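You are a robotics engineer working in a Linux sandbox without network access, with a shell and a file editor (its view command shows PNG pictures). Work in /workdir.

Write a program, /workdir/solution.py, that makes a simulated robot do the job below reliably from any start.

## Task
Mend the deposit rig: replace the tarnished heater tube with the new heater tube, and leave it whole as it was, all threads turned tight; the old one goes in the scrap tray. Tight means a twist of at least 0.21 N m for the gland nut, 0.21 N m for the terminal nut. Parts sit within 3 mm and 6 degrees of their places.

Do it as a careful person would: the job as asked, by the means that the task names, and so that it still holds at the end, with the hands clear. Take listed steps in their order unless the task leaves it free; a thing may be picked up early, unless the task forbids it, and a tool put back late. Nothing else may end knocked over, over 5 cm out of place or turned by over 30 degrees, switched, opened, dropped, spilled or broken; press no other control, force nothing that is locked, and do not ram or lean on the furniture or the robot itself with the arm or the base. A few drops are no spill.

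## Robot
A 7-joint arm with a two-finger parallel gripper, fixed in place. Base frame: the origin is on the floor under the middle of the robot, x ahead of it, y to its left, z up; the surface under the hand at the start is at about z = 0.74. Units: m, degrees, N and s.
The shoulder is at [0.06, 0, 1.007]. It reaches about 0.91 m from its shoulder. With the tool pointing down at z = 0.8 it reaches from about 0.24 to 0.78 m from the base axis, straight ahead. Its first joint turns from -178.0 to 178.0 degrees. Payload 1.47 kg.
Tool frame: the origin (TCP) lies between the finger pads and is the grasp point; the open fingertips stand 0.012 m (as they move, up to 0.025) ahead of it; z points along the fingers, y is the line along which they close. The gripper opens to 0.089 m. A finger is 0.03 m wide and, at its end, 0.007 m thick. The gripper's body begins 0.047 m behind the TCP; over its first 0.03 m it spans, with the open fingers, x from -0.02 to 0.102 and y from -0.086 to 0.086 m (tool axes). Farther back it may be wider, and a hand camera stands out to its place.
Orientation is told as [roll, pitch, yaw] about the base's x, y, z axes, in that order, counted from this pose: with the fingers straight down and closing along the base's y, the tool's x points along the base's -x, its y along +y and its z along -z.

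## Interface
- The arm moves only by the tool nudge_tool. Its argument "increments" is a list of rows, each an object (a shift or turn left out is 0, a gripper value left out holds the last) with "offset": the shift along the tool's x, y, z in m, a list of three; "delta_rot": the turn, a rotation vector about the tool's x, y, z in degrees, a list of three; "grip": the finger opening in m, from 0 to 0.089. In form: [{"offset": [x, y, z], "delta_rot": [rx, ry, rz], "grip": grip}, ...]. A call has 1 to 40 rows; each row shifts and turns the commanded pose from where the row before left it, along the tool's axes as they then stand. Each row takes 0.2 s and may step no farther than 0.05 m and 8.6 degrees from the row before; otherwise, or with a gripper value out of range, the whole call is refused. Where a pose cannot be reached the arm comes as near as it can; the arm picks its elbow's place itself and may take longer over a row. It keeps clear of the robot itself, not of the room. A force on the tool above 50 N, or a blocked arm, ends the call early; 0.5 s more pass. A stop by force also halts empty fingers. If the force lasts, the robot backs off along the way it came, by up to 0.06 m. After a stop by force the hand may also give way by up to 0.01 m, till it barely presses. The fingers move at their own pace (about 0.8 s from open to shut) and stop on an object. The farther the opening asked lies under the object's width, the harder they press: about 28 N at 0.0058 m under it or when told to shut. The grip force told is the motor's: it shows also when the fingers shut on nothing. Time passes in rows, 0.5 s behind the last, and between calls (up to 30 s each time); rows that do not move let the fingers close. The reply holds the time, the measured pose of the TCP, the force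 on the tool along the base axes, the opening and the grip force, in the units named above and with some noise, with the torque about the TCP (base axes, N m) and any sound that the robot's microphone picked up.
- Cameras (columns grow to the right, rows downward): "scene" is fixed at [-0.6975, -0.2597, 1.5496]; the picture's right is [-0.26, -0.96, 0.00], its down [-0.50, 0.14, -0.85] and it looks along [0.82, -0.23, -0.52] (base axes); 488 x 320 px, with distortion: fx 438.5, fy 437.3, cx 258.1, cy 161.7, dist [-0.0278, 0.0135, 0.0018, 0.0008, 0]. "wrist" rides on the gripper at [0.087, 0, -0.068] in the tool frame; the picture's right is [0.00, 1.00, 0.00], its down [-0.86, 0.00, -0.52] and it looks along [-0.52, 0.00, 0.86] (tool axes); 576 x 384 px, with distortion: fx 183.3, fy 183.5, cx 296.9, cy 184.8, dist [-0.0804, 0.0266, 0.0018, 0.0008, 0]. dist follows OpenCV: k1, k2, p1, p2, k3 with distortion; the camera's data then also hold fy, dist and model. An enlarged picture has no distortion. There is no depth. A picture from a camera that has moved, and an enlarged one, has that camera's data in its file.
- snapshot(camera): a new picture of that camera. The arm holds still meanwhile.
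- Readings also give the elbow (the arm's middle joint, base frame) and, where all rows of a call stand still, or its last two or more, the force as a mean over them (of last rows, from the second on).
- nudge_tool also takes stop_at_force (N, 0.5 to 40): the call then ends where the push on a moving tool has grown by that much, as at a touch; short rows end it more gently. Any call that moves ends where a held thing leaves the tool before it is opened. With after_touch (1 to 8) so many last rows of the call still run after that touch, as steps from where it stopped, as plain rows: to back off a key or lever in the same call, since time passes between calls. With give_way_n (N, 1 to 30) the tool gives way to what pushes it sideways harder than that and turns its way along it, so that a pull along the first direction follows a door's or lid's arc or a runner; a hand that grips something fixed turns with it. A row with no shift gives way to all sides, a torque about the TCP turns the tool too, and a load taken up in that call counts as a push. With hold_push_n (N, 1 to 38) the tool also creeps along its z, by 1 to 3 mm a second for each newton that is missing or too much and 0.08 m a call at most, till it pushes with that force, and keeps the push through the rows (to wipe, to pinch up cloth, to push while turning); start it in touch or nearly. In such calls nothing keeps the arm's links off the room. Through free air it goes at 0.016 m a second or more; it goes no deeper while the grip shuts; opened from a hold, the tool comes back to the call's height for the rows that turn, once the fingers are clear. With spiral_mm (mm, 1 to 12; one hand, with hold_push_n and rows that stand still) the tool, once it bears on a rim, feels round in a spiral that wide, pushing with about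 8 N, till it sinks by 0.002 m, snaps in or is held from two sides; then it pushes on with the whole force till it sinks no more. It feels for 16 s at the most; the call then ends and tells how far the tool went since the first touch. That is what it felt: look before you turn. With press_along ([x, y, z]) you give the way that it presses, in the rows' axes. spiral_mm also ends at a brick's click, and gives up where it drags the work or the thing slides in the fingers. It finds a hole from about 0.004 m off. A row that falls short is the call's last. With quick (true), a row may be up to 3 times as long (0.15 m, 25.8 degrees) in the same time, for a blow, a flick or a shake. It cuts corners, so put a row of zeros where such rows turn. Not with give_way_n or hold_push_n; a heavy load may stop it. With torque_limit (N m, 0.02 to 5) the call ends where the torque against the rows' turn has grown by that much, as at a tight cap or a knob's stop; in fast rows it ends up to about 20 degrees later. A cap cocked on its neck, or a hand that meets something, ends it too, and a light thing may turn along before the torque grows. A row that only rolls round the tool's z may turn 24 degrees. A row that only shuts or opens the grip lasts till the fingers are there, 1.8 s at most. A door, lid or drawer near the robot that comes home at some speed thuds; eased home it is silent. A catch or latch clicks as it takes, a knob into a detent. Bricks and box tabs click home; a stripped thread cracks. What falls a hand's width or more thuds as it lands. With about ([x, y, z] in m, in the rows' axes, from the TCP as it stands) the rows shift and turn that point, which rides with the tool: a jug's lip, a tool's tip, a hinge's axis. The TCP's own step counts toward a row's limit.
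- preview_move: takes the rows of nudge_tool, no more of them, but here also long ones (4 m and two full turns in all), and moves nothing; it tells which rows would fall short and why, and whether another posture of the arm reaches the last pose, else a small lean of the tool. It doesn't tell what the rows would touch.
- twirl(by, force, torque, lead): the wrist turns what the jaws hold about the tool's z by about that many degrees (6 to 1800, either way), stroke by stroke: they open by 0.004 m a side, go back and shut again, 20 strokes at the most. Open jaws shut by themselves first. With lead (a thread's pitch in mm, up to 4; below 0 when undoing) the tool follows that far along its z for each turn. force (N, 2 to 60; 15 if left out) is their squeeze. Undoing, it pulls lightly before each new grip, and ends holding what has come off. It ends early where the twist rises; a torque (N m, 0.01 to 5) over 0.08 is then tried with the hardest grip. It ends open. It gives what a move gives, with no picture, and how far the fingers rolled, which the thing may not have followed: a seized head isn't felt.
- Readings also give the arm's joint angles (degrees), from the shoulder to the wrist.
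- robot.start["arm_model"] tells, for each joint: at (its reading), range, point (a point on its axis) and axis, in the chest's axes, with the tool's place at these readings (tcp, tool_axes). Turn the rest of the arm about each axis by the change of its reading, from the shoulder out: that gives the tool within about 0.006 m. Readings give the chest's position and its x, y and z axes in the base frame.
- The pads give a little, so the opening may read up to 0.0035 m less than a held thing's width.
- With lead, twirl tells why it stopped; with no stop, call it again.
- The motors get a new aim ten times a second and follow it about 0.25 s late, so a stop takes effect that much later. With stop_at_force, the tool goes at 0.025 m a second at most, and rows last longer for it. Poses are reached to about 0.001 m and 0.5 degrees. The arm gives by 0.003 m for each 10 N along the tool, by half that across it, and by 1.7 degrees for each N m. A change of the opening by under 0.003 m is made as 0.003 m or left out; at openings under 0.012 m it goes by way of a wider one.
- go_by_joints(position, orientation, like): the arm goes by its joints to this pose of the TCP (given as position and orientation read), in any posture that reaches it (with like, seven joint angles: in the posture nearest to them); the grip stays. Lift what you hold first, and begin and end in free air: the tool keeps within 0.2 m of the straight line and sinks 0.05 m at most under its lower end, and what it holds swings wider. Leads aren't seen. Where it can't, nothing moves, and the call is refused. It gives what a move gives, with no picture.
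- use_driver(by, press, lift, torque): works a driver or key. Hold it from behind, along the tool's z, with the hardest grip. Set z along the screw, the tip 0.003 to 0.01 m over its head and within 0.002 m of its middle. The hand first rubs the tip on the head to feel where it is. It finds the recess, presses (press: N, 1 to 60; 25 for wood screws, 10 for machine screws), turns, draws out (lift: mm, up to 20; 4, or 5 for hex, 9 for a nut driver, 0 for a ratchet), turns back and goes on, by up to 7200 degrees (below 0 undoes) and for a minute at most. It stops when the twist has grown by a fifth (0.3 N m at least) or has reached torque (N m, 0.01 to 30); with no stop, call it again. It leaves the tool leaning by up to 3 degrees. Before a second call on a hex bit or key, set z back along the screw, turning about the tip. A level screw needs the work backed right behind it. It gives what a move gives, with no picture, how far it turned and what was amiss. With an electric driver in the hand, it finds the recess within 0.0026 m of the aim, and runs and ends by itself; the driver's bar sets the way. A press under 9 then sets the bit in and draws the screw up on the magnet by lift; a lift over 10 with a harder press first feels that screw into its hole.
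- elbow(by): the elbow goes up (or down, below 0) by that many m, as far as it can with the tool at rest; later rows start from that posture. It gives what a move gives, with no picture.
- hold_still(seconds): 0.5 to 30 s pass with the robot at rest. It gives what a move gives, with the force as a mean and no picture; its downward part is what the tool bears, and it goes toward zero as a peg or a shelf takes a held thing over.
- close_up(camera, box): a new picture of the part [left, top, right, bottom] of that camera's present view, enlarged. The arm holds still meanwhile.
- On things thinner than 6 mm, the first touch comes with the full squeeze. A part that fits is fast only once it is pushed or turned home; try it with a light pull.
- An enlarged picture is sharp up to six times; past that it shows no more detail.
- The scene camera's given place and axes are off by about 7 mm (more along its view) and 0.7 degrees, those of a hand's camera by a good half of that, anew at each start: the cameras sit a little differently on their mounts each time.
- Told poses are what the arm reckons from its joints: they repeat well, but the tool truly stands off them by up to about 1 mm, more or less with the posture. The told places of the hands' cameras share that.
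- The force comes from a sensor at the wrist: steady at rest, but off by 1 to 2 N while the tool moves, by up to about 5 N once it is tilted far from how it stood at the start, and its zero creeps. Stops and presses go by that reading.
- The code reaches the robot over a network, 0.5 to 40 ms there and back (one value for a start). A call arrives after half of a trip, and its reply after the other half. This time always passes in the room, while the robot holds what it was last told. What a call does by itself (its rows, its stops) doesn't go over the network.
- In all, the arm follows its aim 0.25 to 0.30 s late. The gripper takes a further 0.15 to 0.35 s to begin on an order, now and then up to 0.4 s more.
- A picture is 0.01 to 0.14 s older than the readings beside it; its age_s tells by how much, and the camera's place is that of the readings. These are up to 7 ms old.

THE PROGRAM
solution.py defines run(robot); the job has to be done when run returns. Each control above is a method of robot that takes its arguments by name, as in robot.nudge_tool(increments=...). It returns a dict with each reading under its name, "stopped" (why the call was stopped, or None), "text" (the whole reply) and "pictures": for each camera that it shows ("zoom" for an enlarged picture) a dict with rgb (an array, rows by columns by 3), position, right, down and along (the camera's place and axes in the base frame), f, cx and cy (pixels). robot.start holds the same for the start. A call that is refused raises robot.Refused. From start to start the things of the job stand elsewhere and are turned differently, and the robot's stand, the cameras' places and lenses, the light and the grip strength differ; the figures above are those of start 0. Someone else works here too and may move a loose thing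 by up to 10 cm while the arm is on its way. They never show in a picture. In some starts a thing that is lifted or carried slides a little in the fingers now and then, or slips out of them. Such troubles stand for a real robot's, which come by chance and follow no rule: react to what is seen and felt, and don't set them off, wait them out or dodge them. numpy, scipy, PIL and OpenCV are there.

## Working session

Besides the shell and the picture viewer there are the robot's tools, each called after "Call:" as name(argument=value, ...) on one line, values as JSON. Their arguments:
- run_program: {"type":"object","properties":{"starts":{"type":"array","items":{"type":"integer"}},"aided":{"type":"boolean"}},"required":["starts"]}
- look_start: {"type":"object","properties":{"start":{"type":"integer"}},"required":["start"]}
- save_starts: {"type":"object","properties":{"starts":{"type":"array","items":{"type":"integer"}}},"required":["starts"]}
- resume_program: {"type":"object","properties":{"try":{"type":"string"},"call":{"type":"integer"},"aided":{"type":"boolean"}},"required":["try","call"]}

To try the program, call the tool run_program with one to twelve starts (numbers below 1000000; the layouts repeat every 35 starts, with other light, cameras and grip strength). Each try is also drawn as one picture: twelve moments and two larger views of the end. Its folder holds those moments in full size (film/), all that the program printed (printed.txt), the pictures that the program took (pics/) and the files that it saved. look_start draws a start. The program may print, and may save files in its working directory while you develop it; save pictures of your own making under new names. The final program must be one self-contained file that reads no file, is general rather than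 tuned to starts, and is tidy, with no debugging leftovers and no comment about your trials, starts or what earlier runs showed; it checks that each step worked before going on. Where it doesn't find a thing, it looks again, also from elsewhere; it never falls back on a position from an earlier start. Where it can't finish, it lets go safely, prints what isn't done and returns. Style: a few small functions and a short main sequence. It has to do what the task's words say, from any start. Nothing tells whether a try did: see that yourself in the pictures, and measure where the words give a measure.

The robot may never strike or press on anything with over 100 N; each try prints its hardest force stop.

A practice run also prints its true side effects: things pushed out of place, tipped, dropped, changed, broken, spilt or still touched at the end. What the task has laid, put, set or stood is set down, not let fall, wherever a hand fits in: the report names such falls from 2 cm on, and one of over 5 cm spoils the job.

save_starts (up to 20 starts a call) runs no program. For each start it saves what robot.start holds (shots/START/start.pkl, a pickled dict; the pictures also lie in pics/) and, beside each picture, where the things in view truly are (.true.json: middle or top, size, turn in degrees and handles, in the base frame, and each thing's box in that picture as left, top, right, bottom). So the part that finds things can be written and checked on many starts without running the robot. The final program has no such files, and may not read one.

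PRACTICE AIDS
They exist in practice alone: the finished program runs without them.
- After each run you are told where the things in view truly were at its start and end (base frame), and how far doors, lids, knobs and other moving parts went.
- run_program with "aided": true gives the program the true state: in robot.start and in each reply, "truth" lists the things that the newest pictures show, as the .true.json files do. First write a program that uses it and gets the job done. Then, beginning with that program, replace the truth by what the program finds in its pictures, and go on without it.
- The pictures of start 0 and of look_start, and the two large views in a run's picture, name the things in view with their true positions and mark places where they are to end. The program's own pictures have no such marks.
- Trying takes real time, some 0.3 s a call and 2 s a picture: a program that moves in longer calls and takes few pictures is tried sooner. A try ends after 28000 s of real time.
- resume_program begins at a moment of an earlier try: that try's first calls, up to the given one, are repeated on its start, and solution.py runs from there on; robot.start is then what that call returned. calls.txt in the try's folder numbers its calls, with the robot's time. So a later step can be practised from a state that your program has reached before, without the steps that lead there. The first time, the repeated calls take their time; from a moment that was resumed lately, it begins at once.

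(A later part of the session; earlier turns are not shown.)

```bash
cd /workdir && cat dev/build.py && wc -l dev/p*.py && cat dev/p1_motion.py
```

```text
import sys,re
mode=sys.argv[1] if len(sys.argv)>1 else 'dev'
src=''.join(open(f'/workdir/dev/{n}.py').read() for n in ('p1_motion','p2_vision','p3_job'))
if mode=='final':
    src=''.join(l for l in src.splitlines(True) if not l.rstrip().endswith('# DEV')).replace("def read(self, reply, what=''):","def read(self, reply):")
for extra in sys.argv[2:]: src+=open(extra).read()
open('/workdir/solution.py','w').write(src)
  206 dev/p1_motion.py
  310 dev/p2_vision.py
  531 dev/p3_job.py
 1047 total
"""Replaces the tarnished heater tube of the deposit rig.

The rig is taken apart (terminal nut, bus bar, gland nut, insulator bush, tube) and put together again in the order
of its leaflet. Parts are measured by fitting their outlines to enlarged pictures of the hand camera.
"""
from collections import namedtuple
from contextlib import suppress
from dataclasses import dataclass
from functools import partial

import cv2
import numpy as np
from scipy.optimize import least_squares
from scipy.spatial.transform import Rotation
import pickle, time  # DEV
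LOG = open('log.txt', 'w')  # DEV
TRUTH, SHOTS = {}, []  # DEV
def log(*a): print(*[np.round(x, 4).tolist() if isinstance(x, (np.ndarray, float)) else x for x in a], file=LOG, flush=True)  # DEV
def keep(view): view.n = len(SHOTS); SHOTS.append(dict(n=view.n, truth=dict(TRUTH), fits=[], **{k: getattr(view, k) for k in ('eye', 'axes', 'focus', 'centre', 'dist', 'tcp', 'tool', 'rgb')}))  # DEV
def note(view, shape, p0, a0, p, a): hasattr(view, 'n') and SHOTS[view.n]['fits'].append(dict(shape=[k for k, v in globals().items() if v is shape], p0=p0, a0=a0, p=p, a=a, score=view.score(shape, p, a), pixels=view.outline(shape, p, a)[1]))  # DEV
def dump(): pickle.dump([dict(s, rgb=cv2.imencode('.jpg', s['rgb'], [1, 97, cv2.IMWRITE_JPEG_SAMPLING_FACTOR, cv2.IMWRITE_JPEG_SAMPLING_FACTOR_444])[1]) for s in SHOTS], open('shots.pkl', 'wb'))  # DEV
class Counted:  # DEV
    def __init__(s, robot): s.r, s.calls, s.start, s.Refused = robot, 0, robot.start, robot.Refused  # DEV
    def __getattr__(s, k):  # DEV
        def call(**kw): s.calls += 1; return getattr(s.r, k)(**kw)  # DEV
        return call  # DEV
def save(job, done, name):  # DEV
    job.arm.rest(); log('=====', done, name, 'call', job.arm.robot.calls, 't', job.arm.reply['time_s']); b = job.bench  # DEV
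    pickle.dump(dict(calls=job.arm.robot.calls, error=job.camera.error, whole=job.camera.whole.__dict__, bench=(b.bore, b.yaw, b.tray and tuple(b.tray), b.holder and tuple(b.holder)), parts=[(p.home, p.place, p.axes) for p in b.parts]), open(f'state{done}.pkl', 'wb'))  # DEV
def restore(job, path):  # DEV
    s = pickle.load(open(path, 'rb')); b = job.bench; job.arm.robot.calls = s['calls']; job.camera.error = s['error']; job.camera.whole.__dict__ = s['whole']  # DEV
    b.bore, b.yaw, b.tray, b.holder = *s['bench'][:2], *[f and Fit(*f) for f in s['bench'][2:]]  # DEV
    for p, v in zip(b.parts, s['parts']): p.home, p.place, p.axes = v  # DEV
def resume(job): return 0  # DEV
def true(name): t = TRUTH.get(name.replace(' tube', ' heater tube') if name.endswith(' tube') else name); return t and [t.get(k) for k in ('centre', 'foot_top_z', 'yaw', 'tilt')]  # DEV

TABLE = 0.74
TRAVEL = 0.985                              # height of the TCP at which a held part clears the rig
FINGERTIPS = 0.025                          # ahead of the TCP, with the fingers nearly shut
SHOULDER = np.array([0.06, 0.0, 1.007])
UP = np.array([0.0, 0.0, 1.0])
LEVEL = np.eye(3)


class Trouble(Exception):
    """A step has not worked."""


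# ---------------------------------------------------------------- geometry

def wrap(angle):
    return (angle + 180) % 360 - 180


def turn(axis, angle):
    return Rotation.from_euler(axis, angle, degrees=True).as_matrix()


def heading(vector):
    return np.degrees(np.arctan2(vector[1], vector[0]))


def bearing(point):
    return heading(point - SHOULDER)


def towards(angle):
    return turn('z', angle)[:, 0]


def at_height(point, z):
    return np.array([point[0], point[1], z])


def apart(a, b):
    return np.hypot(a[0] - b[0], a[1] - b[1])


def hand(side, lean=0.0):
    """Tool axes with the fingers down, the camera on that side and the hand leaning towards the camera."""
    return turn('z', side) @ np.diag([1.0, -1.0, -1.0]) @ turn('y', -lean)


def camera_side(axes):
    return heading(axes[:, 1]) + 90


def reach_at(z):
    """How far from the shoulder's axis the upright hand gets at this height."""
    return 0.072 + np.sqrt(0.645 ** 2 - (z + 0.247 - SHOULDER[2]) ** 2)


def within_reach(point):
    return point - towards(bearing(point)) * max(0.0, apart(point, SHOULDER) - reach_at(point[2]))


# ---------------------------------------------------------------- the arm

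class Arm:
    """Moves the tool to poses of the base frame.

    `tcp` and `axes` are the measured pose. Rows count from the commanded pose, about which the measured one
    scatters, so that is kept as a running mean in `aim` and `aim_axes`.
    """

    def __init__(self, robot):
        self.robot = robot
        self.restart(robot.start)

    def read(self, reply, what=''):
        self.reply = reply
        self.tcp = np.array(reply['position'])
        self.axes = turn('xyz', reply['orientation']) @ np.diag([-1.0, 1.0, -1.0])
        self.width = reply['grip_width']
        TRUTH.update({t['name']: t for t in reply.get('truth') or []})  # DEV
        extra = [l for l in reply['text'].split('\n') if l.split(':')[0] not in ('time_s', 'position', 'orientation', 'ft_force', 'wrist_torque', 'grip_width', 'grasp_force', 'joint angles', 'elbow', 'chest position', 'chest axes', 'stopped', 'mean force', "joints allow a turn about the tool's z of") and not l.startswith('stopped in row')]  # DEV
        log('   .', what, 't', reply['time_s'], reply['position'], reply['orientation'], 'F', reply['ft_force'], 'T', reply['wrist_torque'], 'w', reply['grip_width'], reply['grasp_force'], 'q7', reply['joint angles'][6], 'STOP ' + reply['stopped'].split(';')[0] if reply['stopped'] else '', ' | '.join(extra))  # DEV
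        return reply

    def restart(self, reply):
        self.read(reply)
        self.aim, self.aim_axes, self.readings = self.tcp, self.axes, 0
        return reply

    def path(self, point, axes, step):
        """Poses up to the given one, turning the way round that the last joint allows."""
        swing = wrap(camera_side(axes) - camera_side(self.aim_axes))
        roll = self.reply['joint angles'][6] + wrap(bearing(point) - bearing(self.aim)) - swing
        if abs(swing) > 20 and abs(roll) > 180:
            swing += 360 * np.sign(roll)
        tilt = Rotation.from_matrix(self.aim_axes.T @ turn('z', -swing) @ axes).as_rotvec()
        angle = abs(swing) + np.degrees(np.linalg.norm(tilt))
        count = int(np.ceil(max(1, np.linalg.norm(point - self.aim) / step, angle / 8)))
        return [(self.aim + (point - self.aim) * k,
                 turn('z', swing * k) @ self.aim_axes @ Rotation.from_rotvec(tilt * k).as_matrix())
                for k in np.arange(1, count + 1) / count]

    def rows(self, poses):
        starts = [(self.aim, self.aim_axes)] + poses
        return [{'offset': (a.T @ (q - p)).tolist(),
                 'delta_rot': Rotation.from_matrix(a.T @ b).as_rotvec(degrees=True).tolist()}
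                for (p, a), (q, b) in zip(starts, poses)]

    def go(self, point, axes=None, step=0.035, touch=None):
        """Moves in a straight line; False if a touch of `touch` N has ended the move."""
        poses = self.path(point, self.aim_axes if axes is None else axes, step)
        limit = {'stop_at_force': touch} if touch else {}
        for first in range(0, len(poses), 40):
            leg = poses[first:first + 40]
            reply = self.read(self.robot.nudge_tool(increments=self.rows(leg), **limit))
            end, end_axes = leg[-1]
            if 'out of reach' in reply['text']:
                self.restart(reply)
                raise Trouble('a pose is out of reach')
            if reply['stopped']:
                self.stop_on_line(end, end_axes)
                if 'as was asked' in reply['stopped']:
                    return False
                raise Trouble('a move was stopped: ' + reply['stopped'].split(';')[0])
            self.aim, self.aim_axes = end, end_axes
            if not touch:
                self.readings = min(self.readings + 1, 10)
                error = Rotation.from_matrix(end_axes.T @ self.axes).as_rotvec()
                self.aim = end + (self.tcp - end) / self.readings
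                self.aim_axes = end_axes @ Rotation.from_rotvec(error / self.readings).as_matrix()
        return True

    def stop_on_line(self, end, end_axes):
        way = end - self.aim
        if np.linalg.norm(way) < 1e-4 or np.abs(end_axes - self.aim_axes).max() > 0.02:
            self.restart(self.reply)
        else:
            self.aim = self.aim + way * ((self.tcp - self.aim) @ way) / (way @ way)

    def travel(self, point, axes, height=TRAVEL):
        """Up, across at that height, and down to the pose."""
        if apart(point, self.aim) > 0.02:
            if self.aim[2] < height - 0.005:
                self.go(within_reach(at_height(self.aim, height)))
            self.go(within_reach(at_height(point, max(height, point[2]))), axes)
        self.go(point, axes)

    def grip(self, width):
        self.read(self.robot.nudge_tool(increments=[{'grip': width}]))

    def rest(self):
        return self.read(self.robot.hold_still(seconds=0.5))

    def feel(self):
        """Presses down and feels round for the hole that a held part has just missed."""
        self.restart(self.robot.nudge_tool(increments=[{}] * 3, hold_push_n=10, spiral_mm=4,
                                           press_along=(self.aim_axes.T @ -UP).tolist()))

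    def twirl(self, **how):
        """Turns a nut for a while and tells why that ended early, if it did."""
        return self.restart(self.robot.twirl(force=20, **how))['stopped'] or ''

    def unfold(self, point):
        """Takes an easy posture, with the camera outwards and the last joint in the middle of its range."""
        side = bearing(point)
        try:
            self.restart(self.robot.go_by_joints(position=point.tolist(), orientation=[0, 0, wrap(side + 180)],
                                                 like=[side, 0, 0, 90, 0, 90, 0]))
        except self.robot.Refused:
            self.go(point, hand(side))
```

```bash
cd /workdir && cat dev/p2_vision.py
```

```text
# ---------------------------------------------------------------- shapes
# A shape maps the eye's place in the thing's own frame to the points and tangents of the edges seen from there.

def ring(radius, centre):
    angle = np.linspace(0, 2 * np.pi, int(24 + 3000 * radius), endpoint=False)
    cos, sin = np.cos(angle), np.sin(angle)
    return np.c_[cos, sin, 0 * cos] * radius + centre, np.c_[-sin, cos, 0 * cos]


def line(start, end, spacing):
    start, way = np.array(start, float), np.subtract(end, start)
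    length = np.linalg.norm(way)
    along = np.linspace(0, 1, int(4 + length / spacing))[:, None]
    return start + along * way, np.tile(way / length, (len(along), 1))


def joined(edges):
    return tuple(np.vstack(part) for part in zip(*edges))


def turned(profile, rings, walls):
    """A turned part. In mm: profile and rings as (height, radius), walls as (from, to, radius)."""
    heights, radii = np.array(profile).T / 1000
    circles = [ring(radius, height * UP) for height, radius in np.array(rings) / 1000]

    def shape(eye):
        sides = []
        for low, high, radius in np.array(walls) / 1000:
            graze = np.degrees(np.arccos(radius / max(radius, np.hypot(*eye[:2]))))
            for rim in (radius * towards(heading(eye) + graze), radius * towards(heading(eye) - graze)):
                sides.append(line(rim + low * UP, rim + high * UP, 0.0025))
        points, tangents = joined(circles + sides)
        sight = (eye - points) / np.linalg.norm(eye - points, axis=1, keepdims=True)
        probe = points[:, None] + sight[:, None] * np.geomspace(0.001, 0.05, 20)[:, None]
        solid = np.interp(probe[..., 2], heights, radii, left=0, right=0) - 0.0002
        seen = (np.hypot(probe[..., 0], probe[..., 1]) >= solid).all(axis=1)
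        return points[seen], tangents[seen]
    return shape


def block(length, width, height, corner, holes=(), solid=True):
    """The top of a block with round corners and its near lower edges. In mm: holes as (along, height, radius)."""
    length, width, height, corner = np.array([length, width, height, corner]) / 1000

    def shape(eye):
        edges = [ring(radius / 1000, [along / 1000, 0, z / 1000]) for along, z, radius in holes]
        for angle, out, half in ((0, length, width), (90, width, length), (180, length, width), (270, width, length)):
            middle, run = towards(angle) * out / 2, towards(angle + 90) * (half / 2 - corner)
            near = solid and (eye - middle) @ towards(angle) > 0.01
            edges += [line(middle - run + z * UP, middle + run + z * UP, length / 30) for z in [height] + [0] * int(near)]
        return joined(edges)
    return shape


def tube_shape(lowest):
    """A heater tube, thick at its ends, as far as it stands out above `lowest` mm."""
    rings = [(0, 2.2), (1, 3), (48, 3), (113, 3), (160, 3), (161, 2.2)]
    walls = [(2, 46, 3), (52, 109, 1.95), (115, 159, 3)]
    return turned([(0, 2.2), (1, 3), (48, 3), (50, 1.95), (111, 1.95), (113, 3), (160, 3), (161, 2.2)],
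                  [r for r in rings if r[0] > lowest and r[0] not in (48, 113)],
                  [(max(low, lowest), high, radius) for low, high, radius in walls if high > lowest])


NUT = turned([(0, 9.8), (3.2, 9.8), (3.3, 14.3), (16, 14.2), (17, 13.1)],
             [(17, 4.3), (17, 13.1), (16, 14.15), (3.3, 14.4), (0, 9.8), (0, 4.3)], [(4, 15, 14.45)])
GLAND = turned([(0, 14.2), (1.2, 15.3), (23.8, 15.2), (25, 14.1)],
               [(25, 4.1), (25, 14.1), (23.8, 15.15), (1.2, 15.45), (0, 14.2), (0, 8)], [(2, 23, 15.45)])
BUSH = turned([(0, 4.7), (0.8, 5.4), (7.6, 5.4), (7.7, 7.5), (16.7, 7.5), (17, 7.25)],
              [(17, 7.18), (17, 4.43), (7.7, 7.52), (0.8, 5.38), (0, 3.3)], [(8.5, 16, 7.48), (1.5, 7, 5.38)])
TUBE = tube_shape(-1)
TUBE_TOP = tube_shape(124)
BAR = block(134.8, 22.4, 10, 4, [(along, *rim) for along in (-55, 0, 55) for rim in ((10, 5.4), (9, 4.3))])
HOLDER = block(96, 60, 44, 5, [(-24, 44, 4), (24, 44, 4)])
TRAY = block(218, 98, 22, 14, solid=False)


# ---------------------------------------------------------------- pictures

Fit = namedtuple('Fit', 'score place axes')
SEEN = 0.45                                 # an outline with this score has been seen


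def tinted(rgb, tint):
    """How much each pixel has that tint, given as a box in (log red/green, log green/blue)."""
    red, green, blue = np.log(cv2.GaussianBlur(rgb.astype(np.float32), (0, 0), 0.7) + 8).transpose(2, 0, 1)
    (a0, a1), (b0, b1) = tint
    a, b = red - green, green - blue
    return np.clip(np.minimum.reduce([a - a0, a1 - a, b - b0, b1 - b]) / 0.1 + 0.5, 0, 1)


RED = ((0.45, 3.0), (-0.45, 0.3))
COPPER = ((0.22, 1.1), (0.3, 2.0))
BRASS = ((-0.15, 0.28), (0.38, 2.0))
TEAL = ((-3.0, -0.55), (-0.22, 0.25))
BLUE = ((-2.0, -0.2), (-2.0, -0.45))


class View:
    """A picture and the place that it was taken from."""

    def __init__(self, picture, eye=None, axes=None):
        self.rgb = picture['rgb']
        self.eye = np.array(picture['position']) if eye is None else eye
        self.axes = told_axes(picture) if axes is None else axes
        self.focus = np.array([picture['f'], picture.get('fy', picture['f'])])
        self.centre = np.array([picture['cx'], picture['cy']])
        self.dist = picture.get('dist')
        fine, coarse = (cv2.GaussianBlur(self.rgb.astype(np.float32), (0, 0), blur) for blur in (1.0, 5.0))
        self.slopes = [cv2.Sobel(fine, -1, dx, 1 - dx, scale=1 / 8) / (coarse + 25) for dx in (1, 0)]

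    def project(self, points):
        local = (points - self.eye) @ self.axes
        flat = local[..., :2] / np.maximum(local[..., 2:], 1e-3)
        if self.dist is not None:
            square = np.minimum((flat ** 2).sum(axis=-1, keepdims=True), 9)
            flat = flat * (1 + self.dist[0] * square + self.dist[1] * square ** 2)
        return flat * self.focus + self.centre

    def scale(self, point):
        return self.focus[0] / ((point - self.eye) @ self.axes[:, 2])

    def outline(self, shape, place, axes):
        """The shape's edge points, their pixels and the edges' normals in the picture."""
        points, tangents = shape(axes.T @ (self.eye - place))
        pixels = self.project(place + points @ axes.T)
        run = self.project(place + (points + 1e-4 * tangents) @ axes.T) - pixels
        run /= np.linalg.norm(run, axis=1, keepdims=True) + 1e-12
        return points, pixels, np.c_[-run[:, 1], run[:, 0]]

    def edginess(self, pixels, normals):
        """From 0 to 1: how clearly edges run through these pixels."""
        dx, dy = (sample(slope, pixels) for slope in self.slopes)
        nx, ny = normals[..., :1].astype(np.float32), normals[..., 1:].astype(np.float32)
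        step = np.linalg.norm(dx * nx + dy * ny, axis=-1) - 0.5 * np.linalg.norm(dx * ny - dy * nx, axis=-1)
        step = np.maximum(step, 0)
        return step / (step + 0.03)

    def score(self, shape, place, axes):
        return float(self.edginess(*self.outline(shape, place, axes)[1:]).mean())

    def share(self, tint, shape, fit):
        """How much of a fitted shape has that tint."""
        pixels = self.outline(shape, fit.place, fit.axes)[1]
        inside = [pixels + (np.roll(pixels, len(pixels) // k, axis=0) - pixels) * 0.3 for k in (2, 3, 5)]
        return float(sample(tinted(self.rgb, tint), np.array(inside)).mean())

    def patches(self, tint, z, area):
        """Where patches of that tint lie, taken to be at height z, the likeliest for that area first."""
        pitch = 0.002
        steps = np.arange(-0.45, 0.45, pitch)
        grid = np.stack(np.meshgrid(steps, steps, [0.0]), axis=-1)[:, :, 0] + at_height(self.eye, z)
        mask = sample(tinted(self.rgb, tint), self.project(grid)) > 0.5
        count, labels, stats, _ = cv2.connectedComponentsWithStats(mask.astype(np.uint8))
        misfit = np.abs(np.log(stats[:, cv2.CC_STAT_AREA] * pitch ** 2 / area))
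        return [grid[labels == k].mean(axis=0) for k in np.argsort(misfit) if k and misfit[k] < 1.6]


def told_axes(picture):
    return Rotation.from_matrix(np.column_stack([picture[k] for k in ('right', 'down', 'along')])).as_matrix()


def sample(image, pixels):
    rows = pixels.reshape(-1, pixels.shape[-2], 2).astype(np.float32)
    return cv2.remap(image, rows, None, cv2.INTER_LINEAR).reshape(pixels.shape[:-1] + image.shape[2:])


def search(view, shape, poses, reach, plane=LEVEL[:2]):
    """The best match of a shape, over the given poses (place, axes) and over shifts in a plane."""
    scale = view.scale(poses[0][0])
    while True:
        steps = np.linspace(-reach, reach, int(np.clip(reach * scale, 13, 101)) | 1)
        shifts = np.stack(np.meshgrid(steps, steps), axis=-1).reshape(-1, 2) @ plane
        fits = []
        for place, axes in poses:
            points, _, normals = view.outline(shape, place, axes)
            scores = view.edginess(view.project(place + points @ axes.T + shifts[:, None]), normals).mean(axis=1)
            fits.append(Fit(float(scores.max()), place + shifts[scores.argmax()], axes))
        fits.sort(key=lambda fit: -fit.score)
        poses, reach = [fit[1:] for fit in fits[:8]], 1.5 * (steps[1] - steps[0])
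        if reach * scale < 1.5:
            return fits[0]


def nearest_edges(view, shape, place, axes, window):
    points, pixels, normals = view.outline(shape, place, axes)
    offsets = np.arange(-window, window + 0.1, 0.25)
    across = view.edginess(pixels[:, None] + normals[:, None] * offsets[:, None], normals[:, None])
    peaks = np.where((across >= np.roll(across, 1, 1)) & (across > np.roll(across, -1, 1)), across, 0)
    peaks[:, [0, -1]] = 0
    pick = (peaks * np.exp(-0.5 * (offsets / window) ** 2)).argmax(axis=1)
    return points, pixels + normals * offsets[pick, None], normals, peaks[np.arange(len(pick)), pick]


def refine(view, shape, fit, leeway, frame=LEVEL, pivot=0.0):
    """Draws a fit onto the picture's edges.

    `leeway` is how far it may be off along (mm) and about (degrees) the frame's axes, 0 where it is known. It turns
    about the point of its own z at `pivot`.
    """
    def pose(x):
        x = x * leeway
        axes = Rotation.from_rotvec(frame @ x[3:], degrees=True).as_matrix() @ fit.axes
        return fit.place + frame @ x[:3] / 1000 + pivot * (fit.axes - axes)[:, 2], axes

    def misfit(x, points, pixels, normals, weights):
        place, axes = pose(x)
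        return np.r_[x, weights * ((view.project(place + points @ axes.T) - pixels) * normals).sum(axis=1)]

    x = np.zeros(6)
    for window in (6, 4, 3, 2, 2):
        edges = nearest_edges(view, shape, *pose(x), window)
        x = least_squares(misfit, x, args=edges, loss='soft_l1', f_scale=0.7, max_nfev=15).x
    note(view, shape, fit.place, fit.axes, *pose(x))  # DEV
    return Fit(view.score(shape, *pose(x)), *pose(x))


class HandCamera:
    """Takes enlarged pictures, and corrects them for how the camera sits on its mount."""
    PLACE = np.array([0.0865, 0.0, -0.068])
    AXES = Rotation.from_matrix([[0, -0.856, -0.517], [1, 0, 0], [0, -0.517, 0.856]]).as_matrix()

    def __init__(self, arm):
        self.arm = arm
        if 'wrist' not in arm.robot.start.get('pictures', {}): arm.robot.start['pictures'] = arm.robot.r.snapshot(camera='wrist')['pictures']  # DEV
        self.whole = View(arm.robot.start['pictures']['wrist'])
        self.error = np.zeros(6)

    def pose(self, tcp, axes, error):
        return (tcp + axes @ (self.AXES.T @ self.PLACE + error[:3]),
                axes @ Rotation.from_rotvec(error[3:]).as_matrix())

    def view(self, picture):
        view = View(picture, *self.pose(self.arm.tcp, told_axes(picture), self.error))
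        view.tcp, view.told = self.arm.tcp, told_axes(picture)
        view.tool = view.told @ self.AXES.T
        keep(view)  # DEV
        return view

    def overview(self):
        self.arm.rest()
        return self.view(self.arm.robot.snapshot(camera='wrist')['pictures']['wrist'])

    def look(self, shape, poses, margin):
        """An enlarged picture that takes in a shape in all these poses, with that much room round it."""
        self.arm.rest()
        whole = self.whole
        whole.eye, whole.axes = self.pose(self.arm.tcp, self.arm.axes @ self.AXES, self.error)
        size = np.array(whole.rgb.shape[1::-1])
        points = np.vstack([place + whole.outline(shape, place, axes)[0] @ axes.T for place, axes in poses])
        pixels = np.vstack([whole.project(points + k * margin * way) for way in whole.axes.T[:2] for k in (-1, 1)])
        low, high = np.clip([pixels.min(axis=0), pixels.max(axis=0)], 0, size)
        half = size / 2 * np.clip(((high - low) / size).max(), 1 / 6, 0.9)
        middle = np.clip((low + high) / 2, half, size - half)
        reply = self.arm.robot.close_up(camera='wrist', box=[int(k) for k in (*(middle - half), *(middle + half))])
        TRUTH.update({t['name']: t for t in reply.get('truth') or []})  # DEV
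        return self.view(reply['pictures']['zoom'])

    def sight(self, shape, poses, reach, tint=None, leeway=(2, 2, 0, 0, 0, 3)):
        """Measures a thing that is within `reach` of one of these poses; None if it is not there."""
        view = self.look(shape, poses, reach + 0.003)
        fit = refine(view, shape, search(view, shape, poses, reach), leeway)
        log('      sight', view.n, fit.score, tint and view.share(tint, shape, fit), fit.place, 'z', fit.axes[:, 2], 'yaw', heading(fit.axes[:, 0]))  # DEV
        return fit if fit.score > SEEN and (not tint or view.share(tint, shape, fit) > 0.2) else None

    def calibrate(self, views, shape, place):
        """Finds the mount's error from views of one fixed thing of known height, and returns where that stands."""
        fits = [refine(view, shape, search(view, shape, [(place, LEVEL)], 0.015), (15, 15, 15, 1, 1, 0))
                for view in views]
        seen = [(view, view.axes.T @ (fit.place - view.eye)) for view, fit in zip(views, fits) if fit.score > SEEN]

        def misfit(x):
            cameras = [(*self.pose(view.tcp, view.told, x[:6]), local) for view, local in seen]
            gaps = [eye + axes @ local - at_height(x[6:], place[2]) for eye, axes, local in cameras]
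            return np.r_[np.ravel(gaps) / 0.0004, x[:3] / 0.004, x[3:6] / 0.007]

        best = least_squares(misfit, np.r_[self.error, place[:2]], x_scale=1e-3, loss='soft_l1')
        log('calibrate', best.x * 1000, [round(f.score, 2) for f in fits], np.round(best.fun[:-6] * 0.4, 1))  # DEV
        if len(seen) < len(views) - 1 or np.median(np.abs(best.fun)) > 2:
            raise Trouble('the views of the rig disagree')
        self.error = best.x[:6]
        return at_height(best.x[6:], place[2])


def rig_guesses(view):
    """Where the post may stand and how the rig is turned, by the colours of nuts, bar and post: the best first."""
    red, copper, brass = (cv2.dilate(tinted(view.rgb, tint), np.ones((2, 2))) for tint in (RED, COPPER, BRASS))
    steps = np.arange(-0.85, 0.85, 0.004)
    grid = np.stack(np.meshgrid(steps, steps, [0.0]), axis=-1)[:, :, 0]
    places = grid[(sample(red, view.project(grid + 0.91 * UP)) > 0.5) & (np.linalg.norm(grid, axis=2) < 0.9)]
    guesses = []
    for place in places:
        yaws = bearing(place) + np.arange(-75, 76, 5)
        ways = np.array([towards(yaw) for yaw in yaws])[:, None]

        def share(image, spots):
            along, z = np.array(spots).T[:, :, None]
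            return sample(image, view.project(place + ways * along + z * UP)).mean(axis=1)

        scores = (share(red, [(0, 0.905), (0, 0.915), (0.008, 0.912), (-0.008, 0.912)])
                  + share(copper, [(k, 0.897) for k in (-0.06, -0.042, -0.028, 0.028, 0.042, 0.06)]) * 2
                  + share(copper, [(0, z) for z in (0.8, 0.82, 0.84, 0.86)])
                  + share(brass, [(-0.055, 0.86), (-0.055, 0.87)]))
        guesses.append((scores.max(), at_height(place, TABLE), yaws[scores.argmax()]))
    best = []
    for guess in sorted(guesses, key=lambda g: -g[0]):
        if all(apart(guess[1], other[1]) > 0.05 for other in best):
            best.append(guess)
    return best[:3]
```

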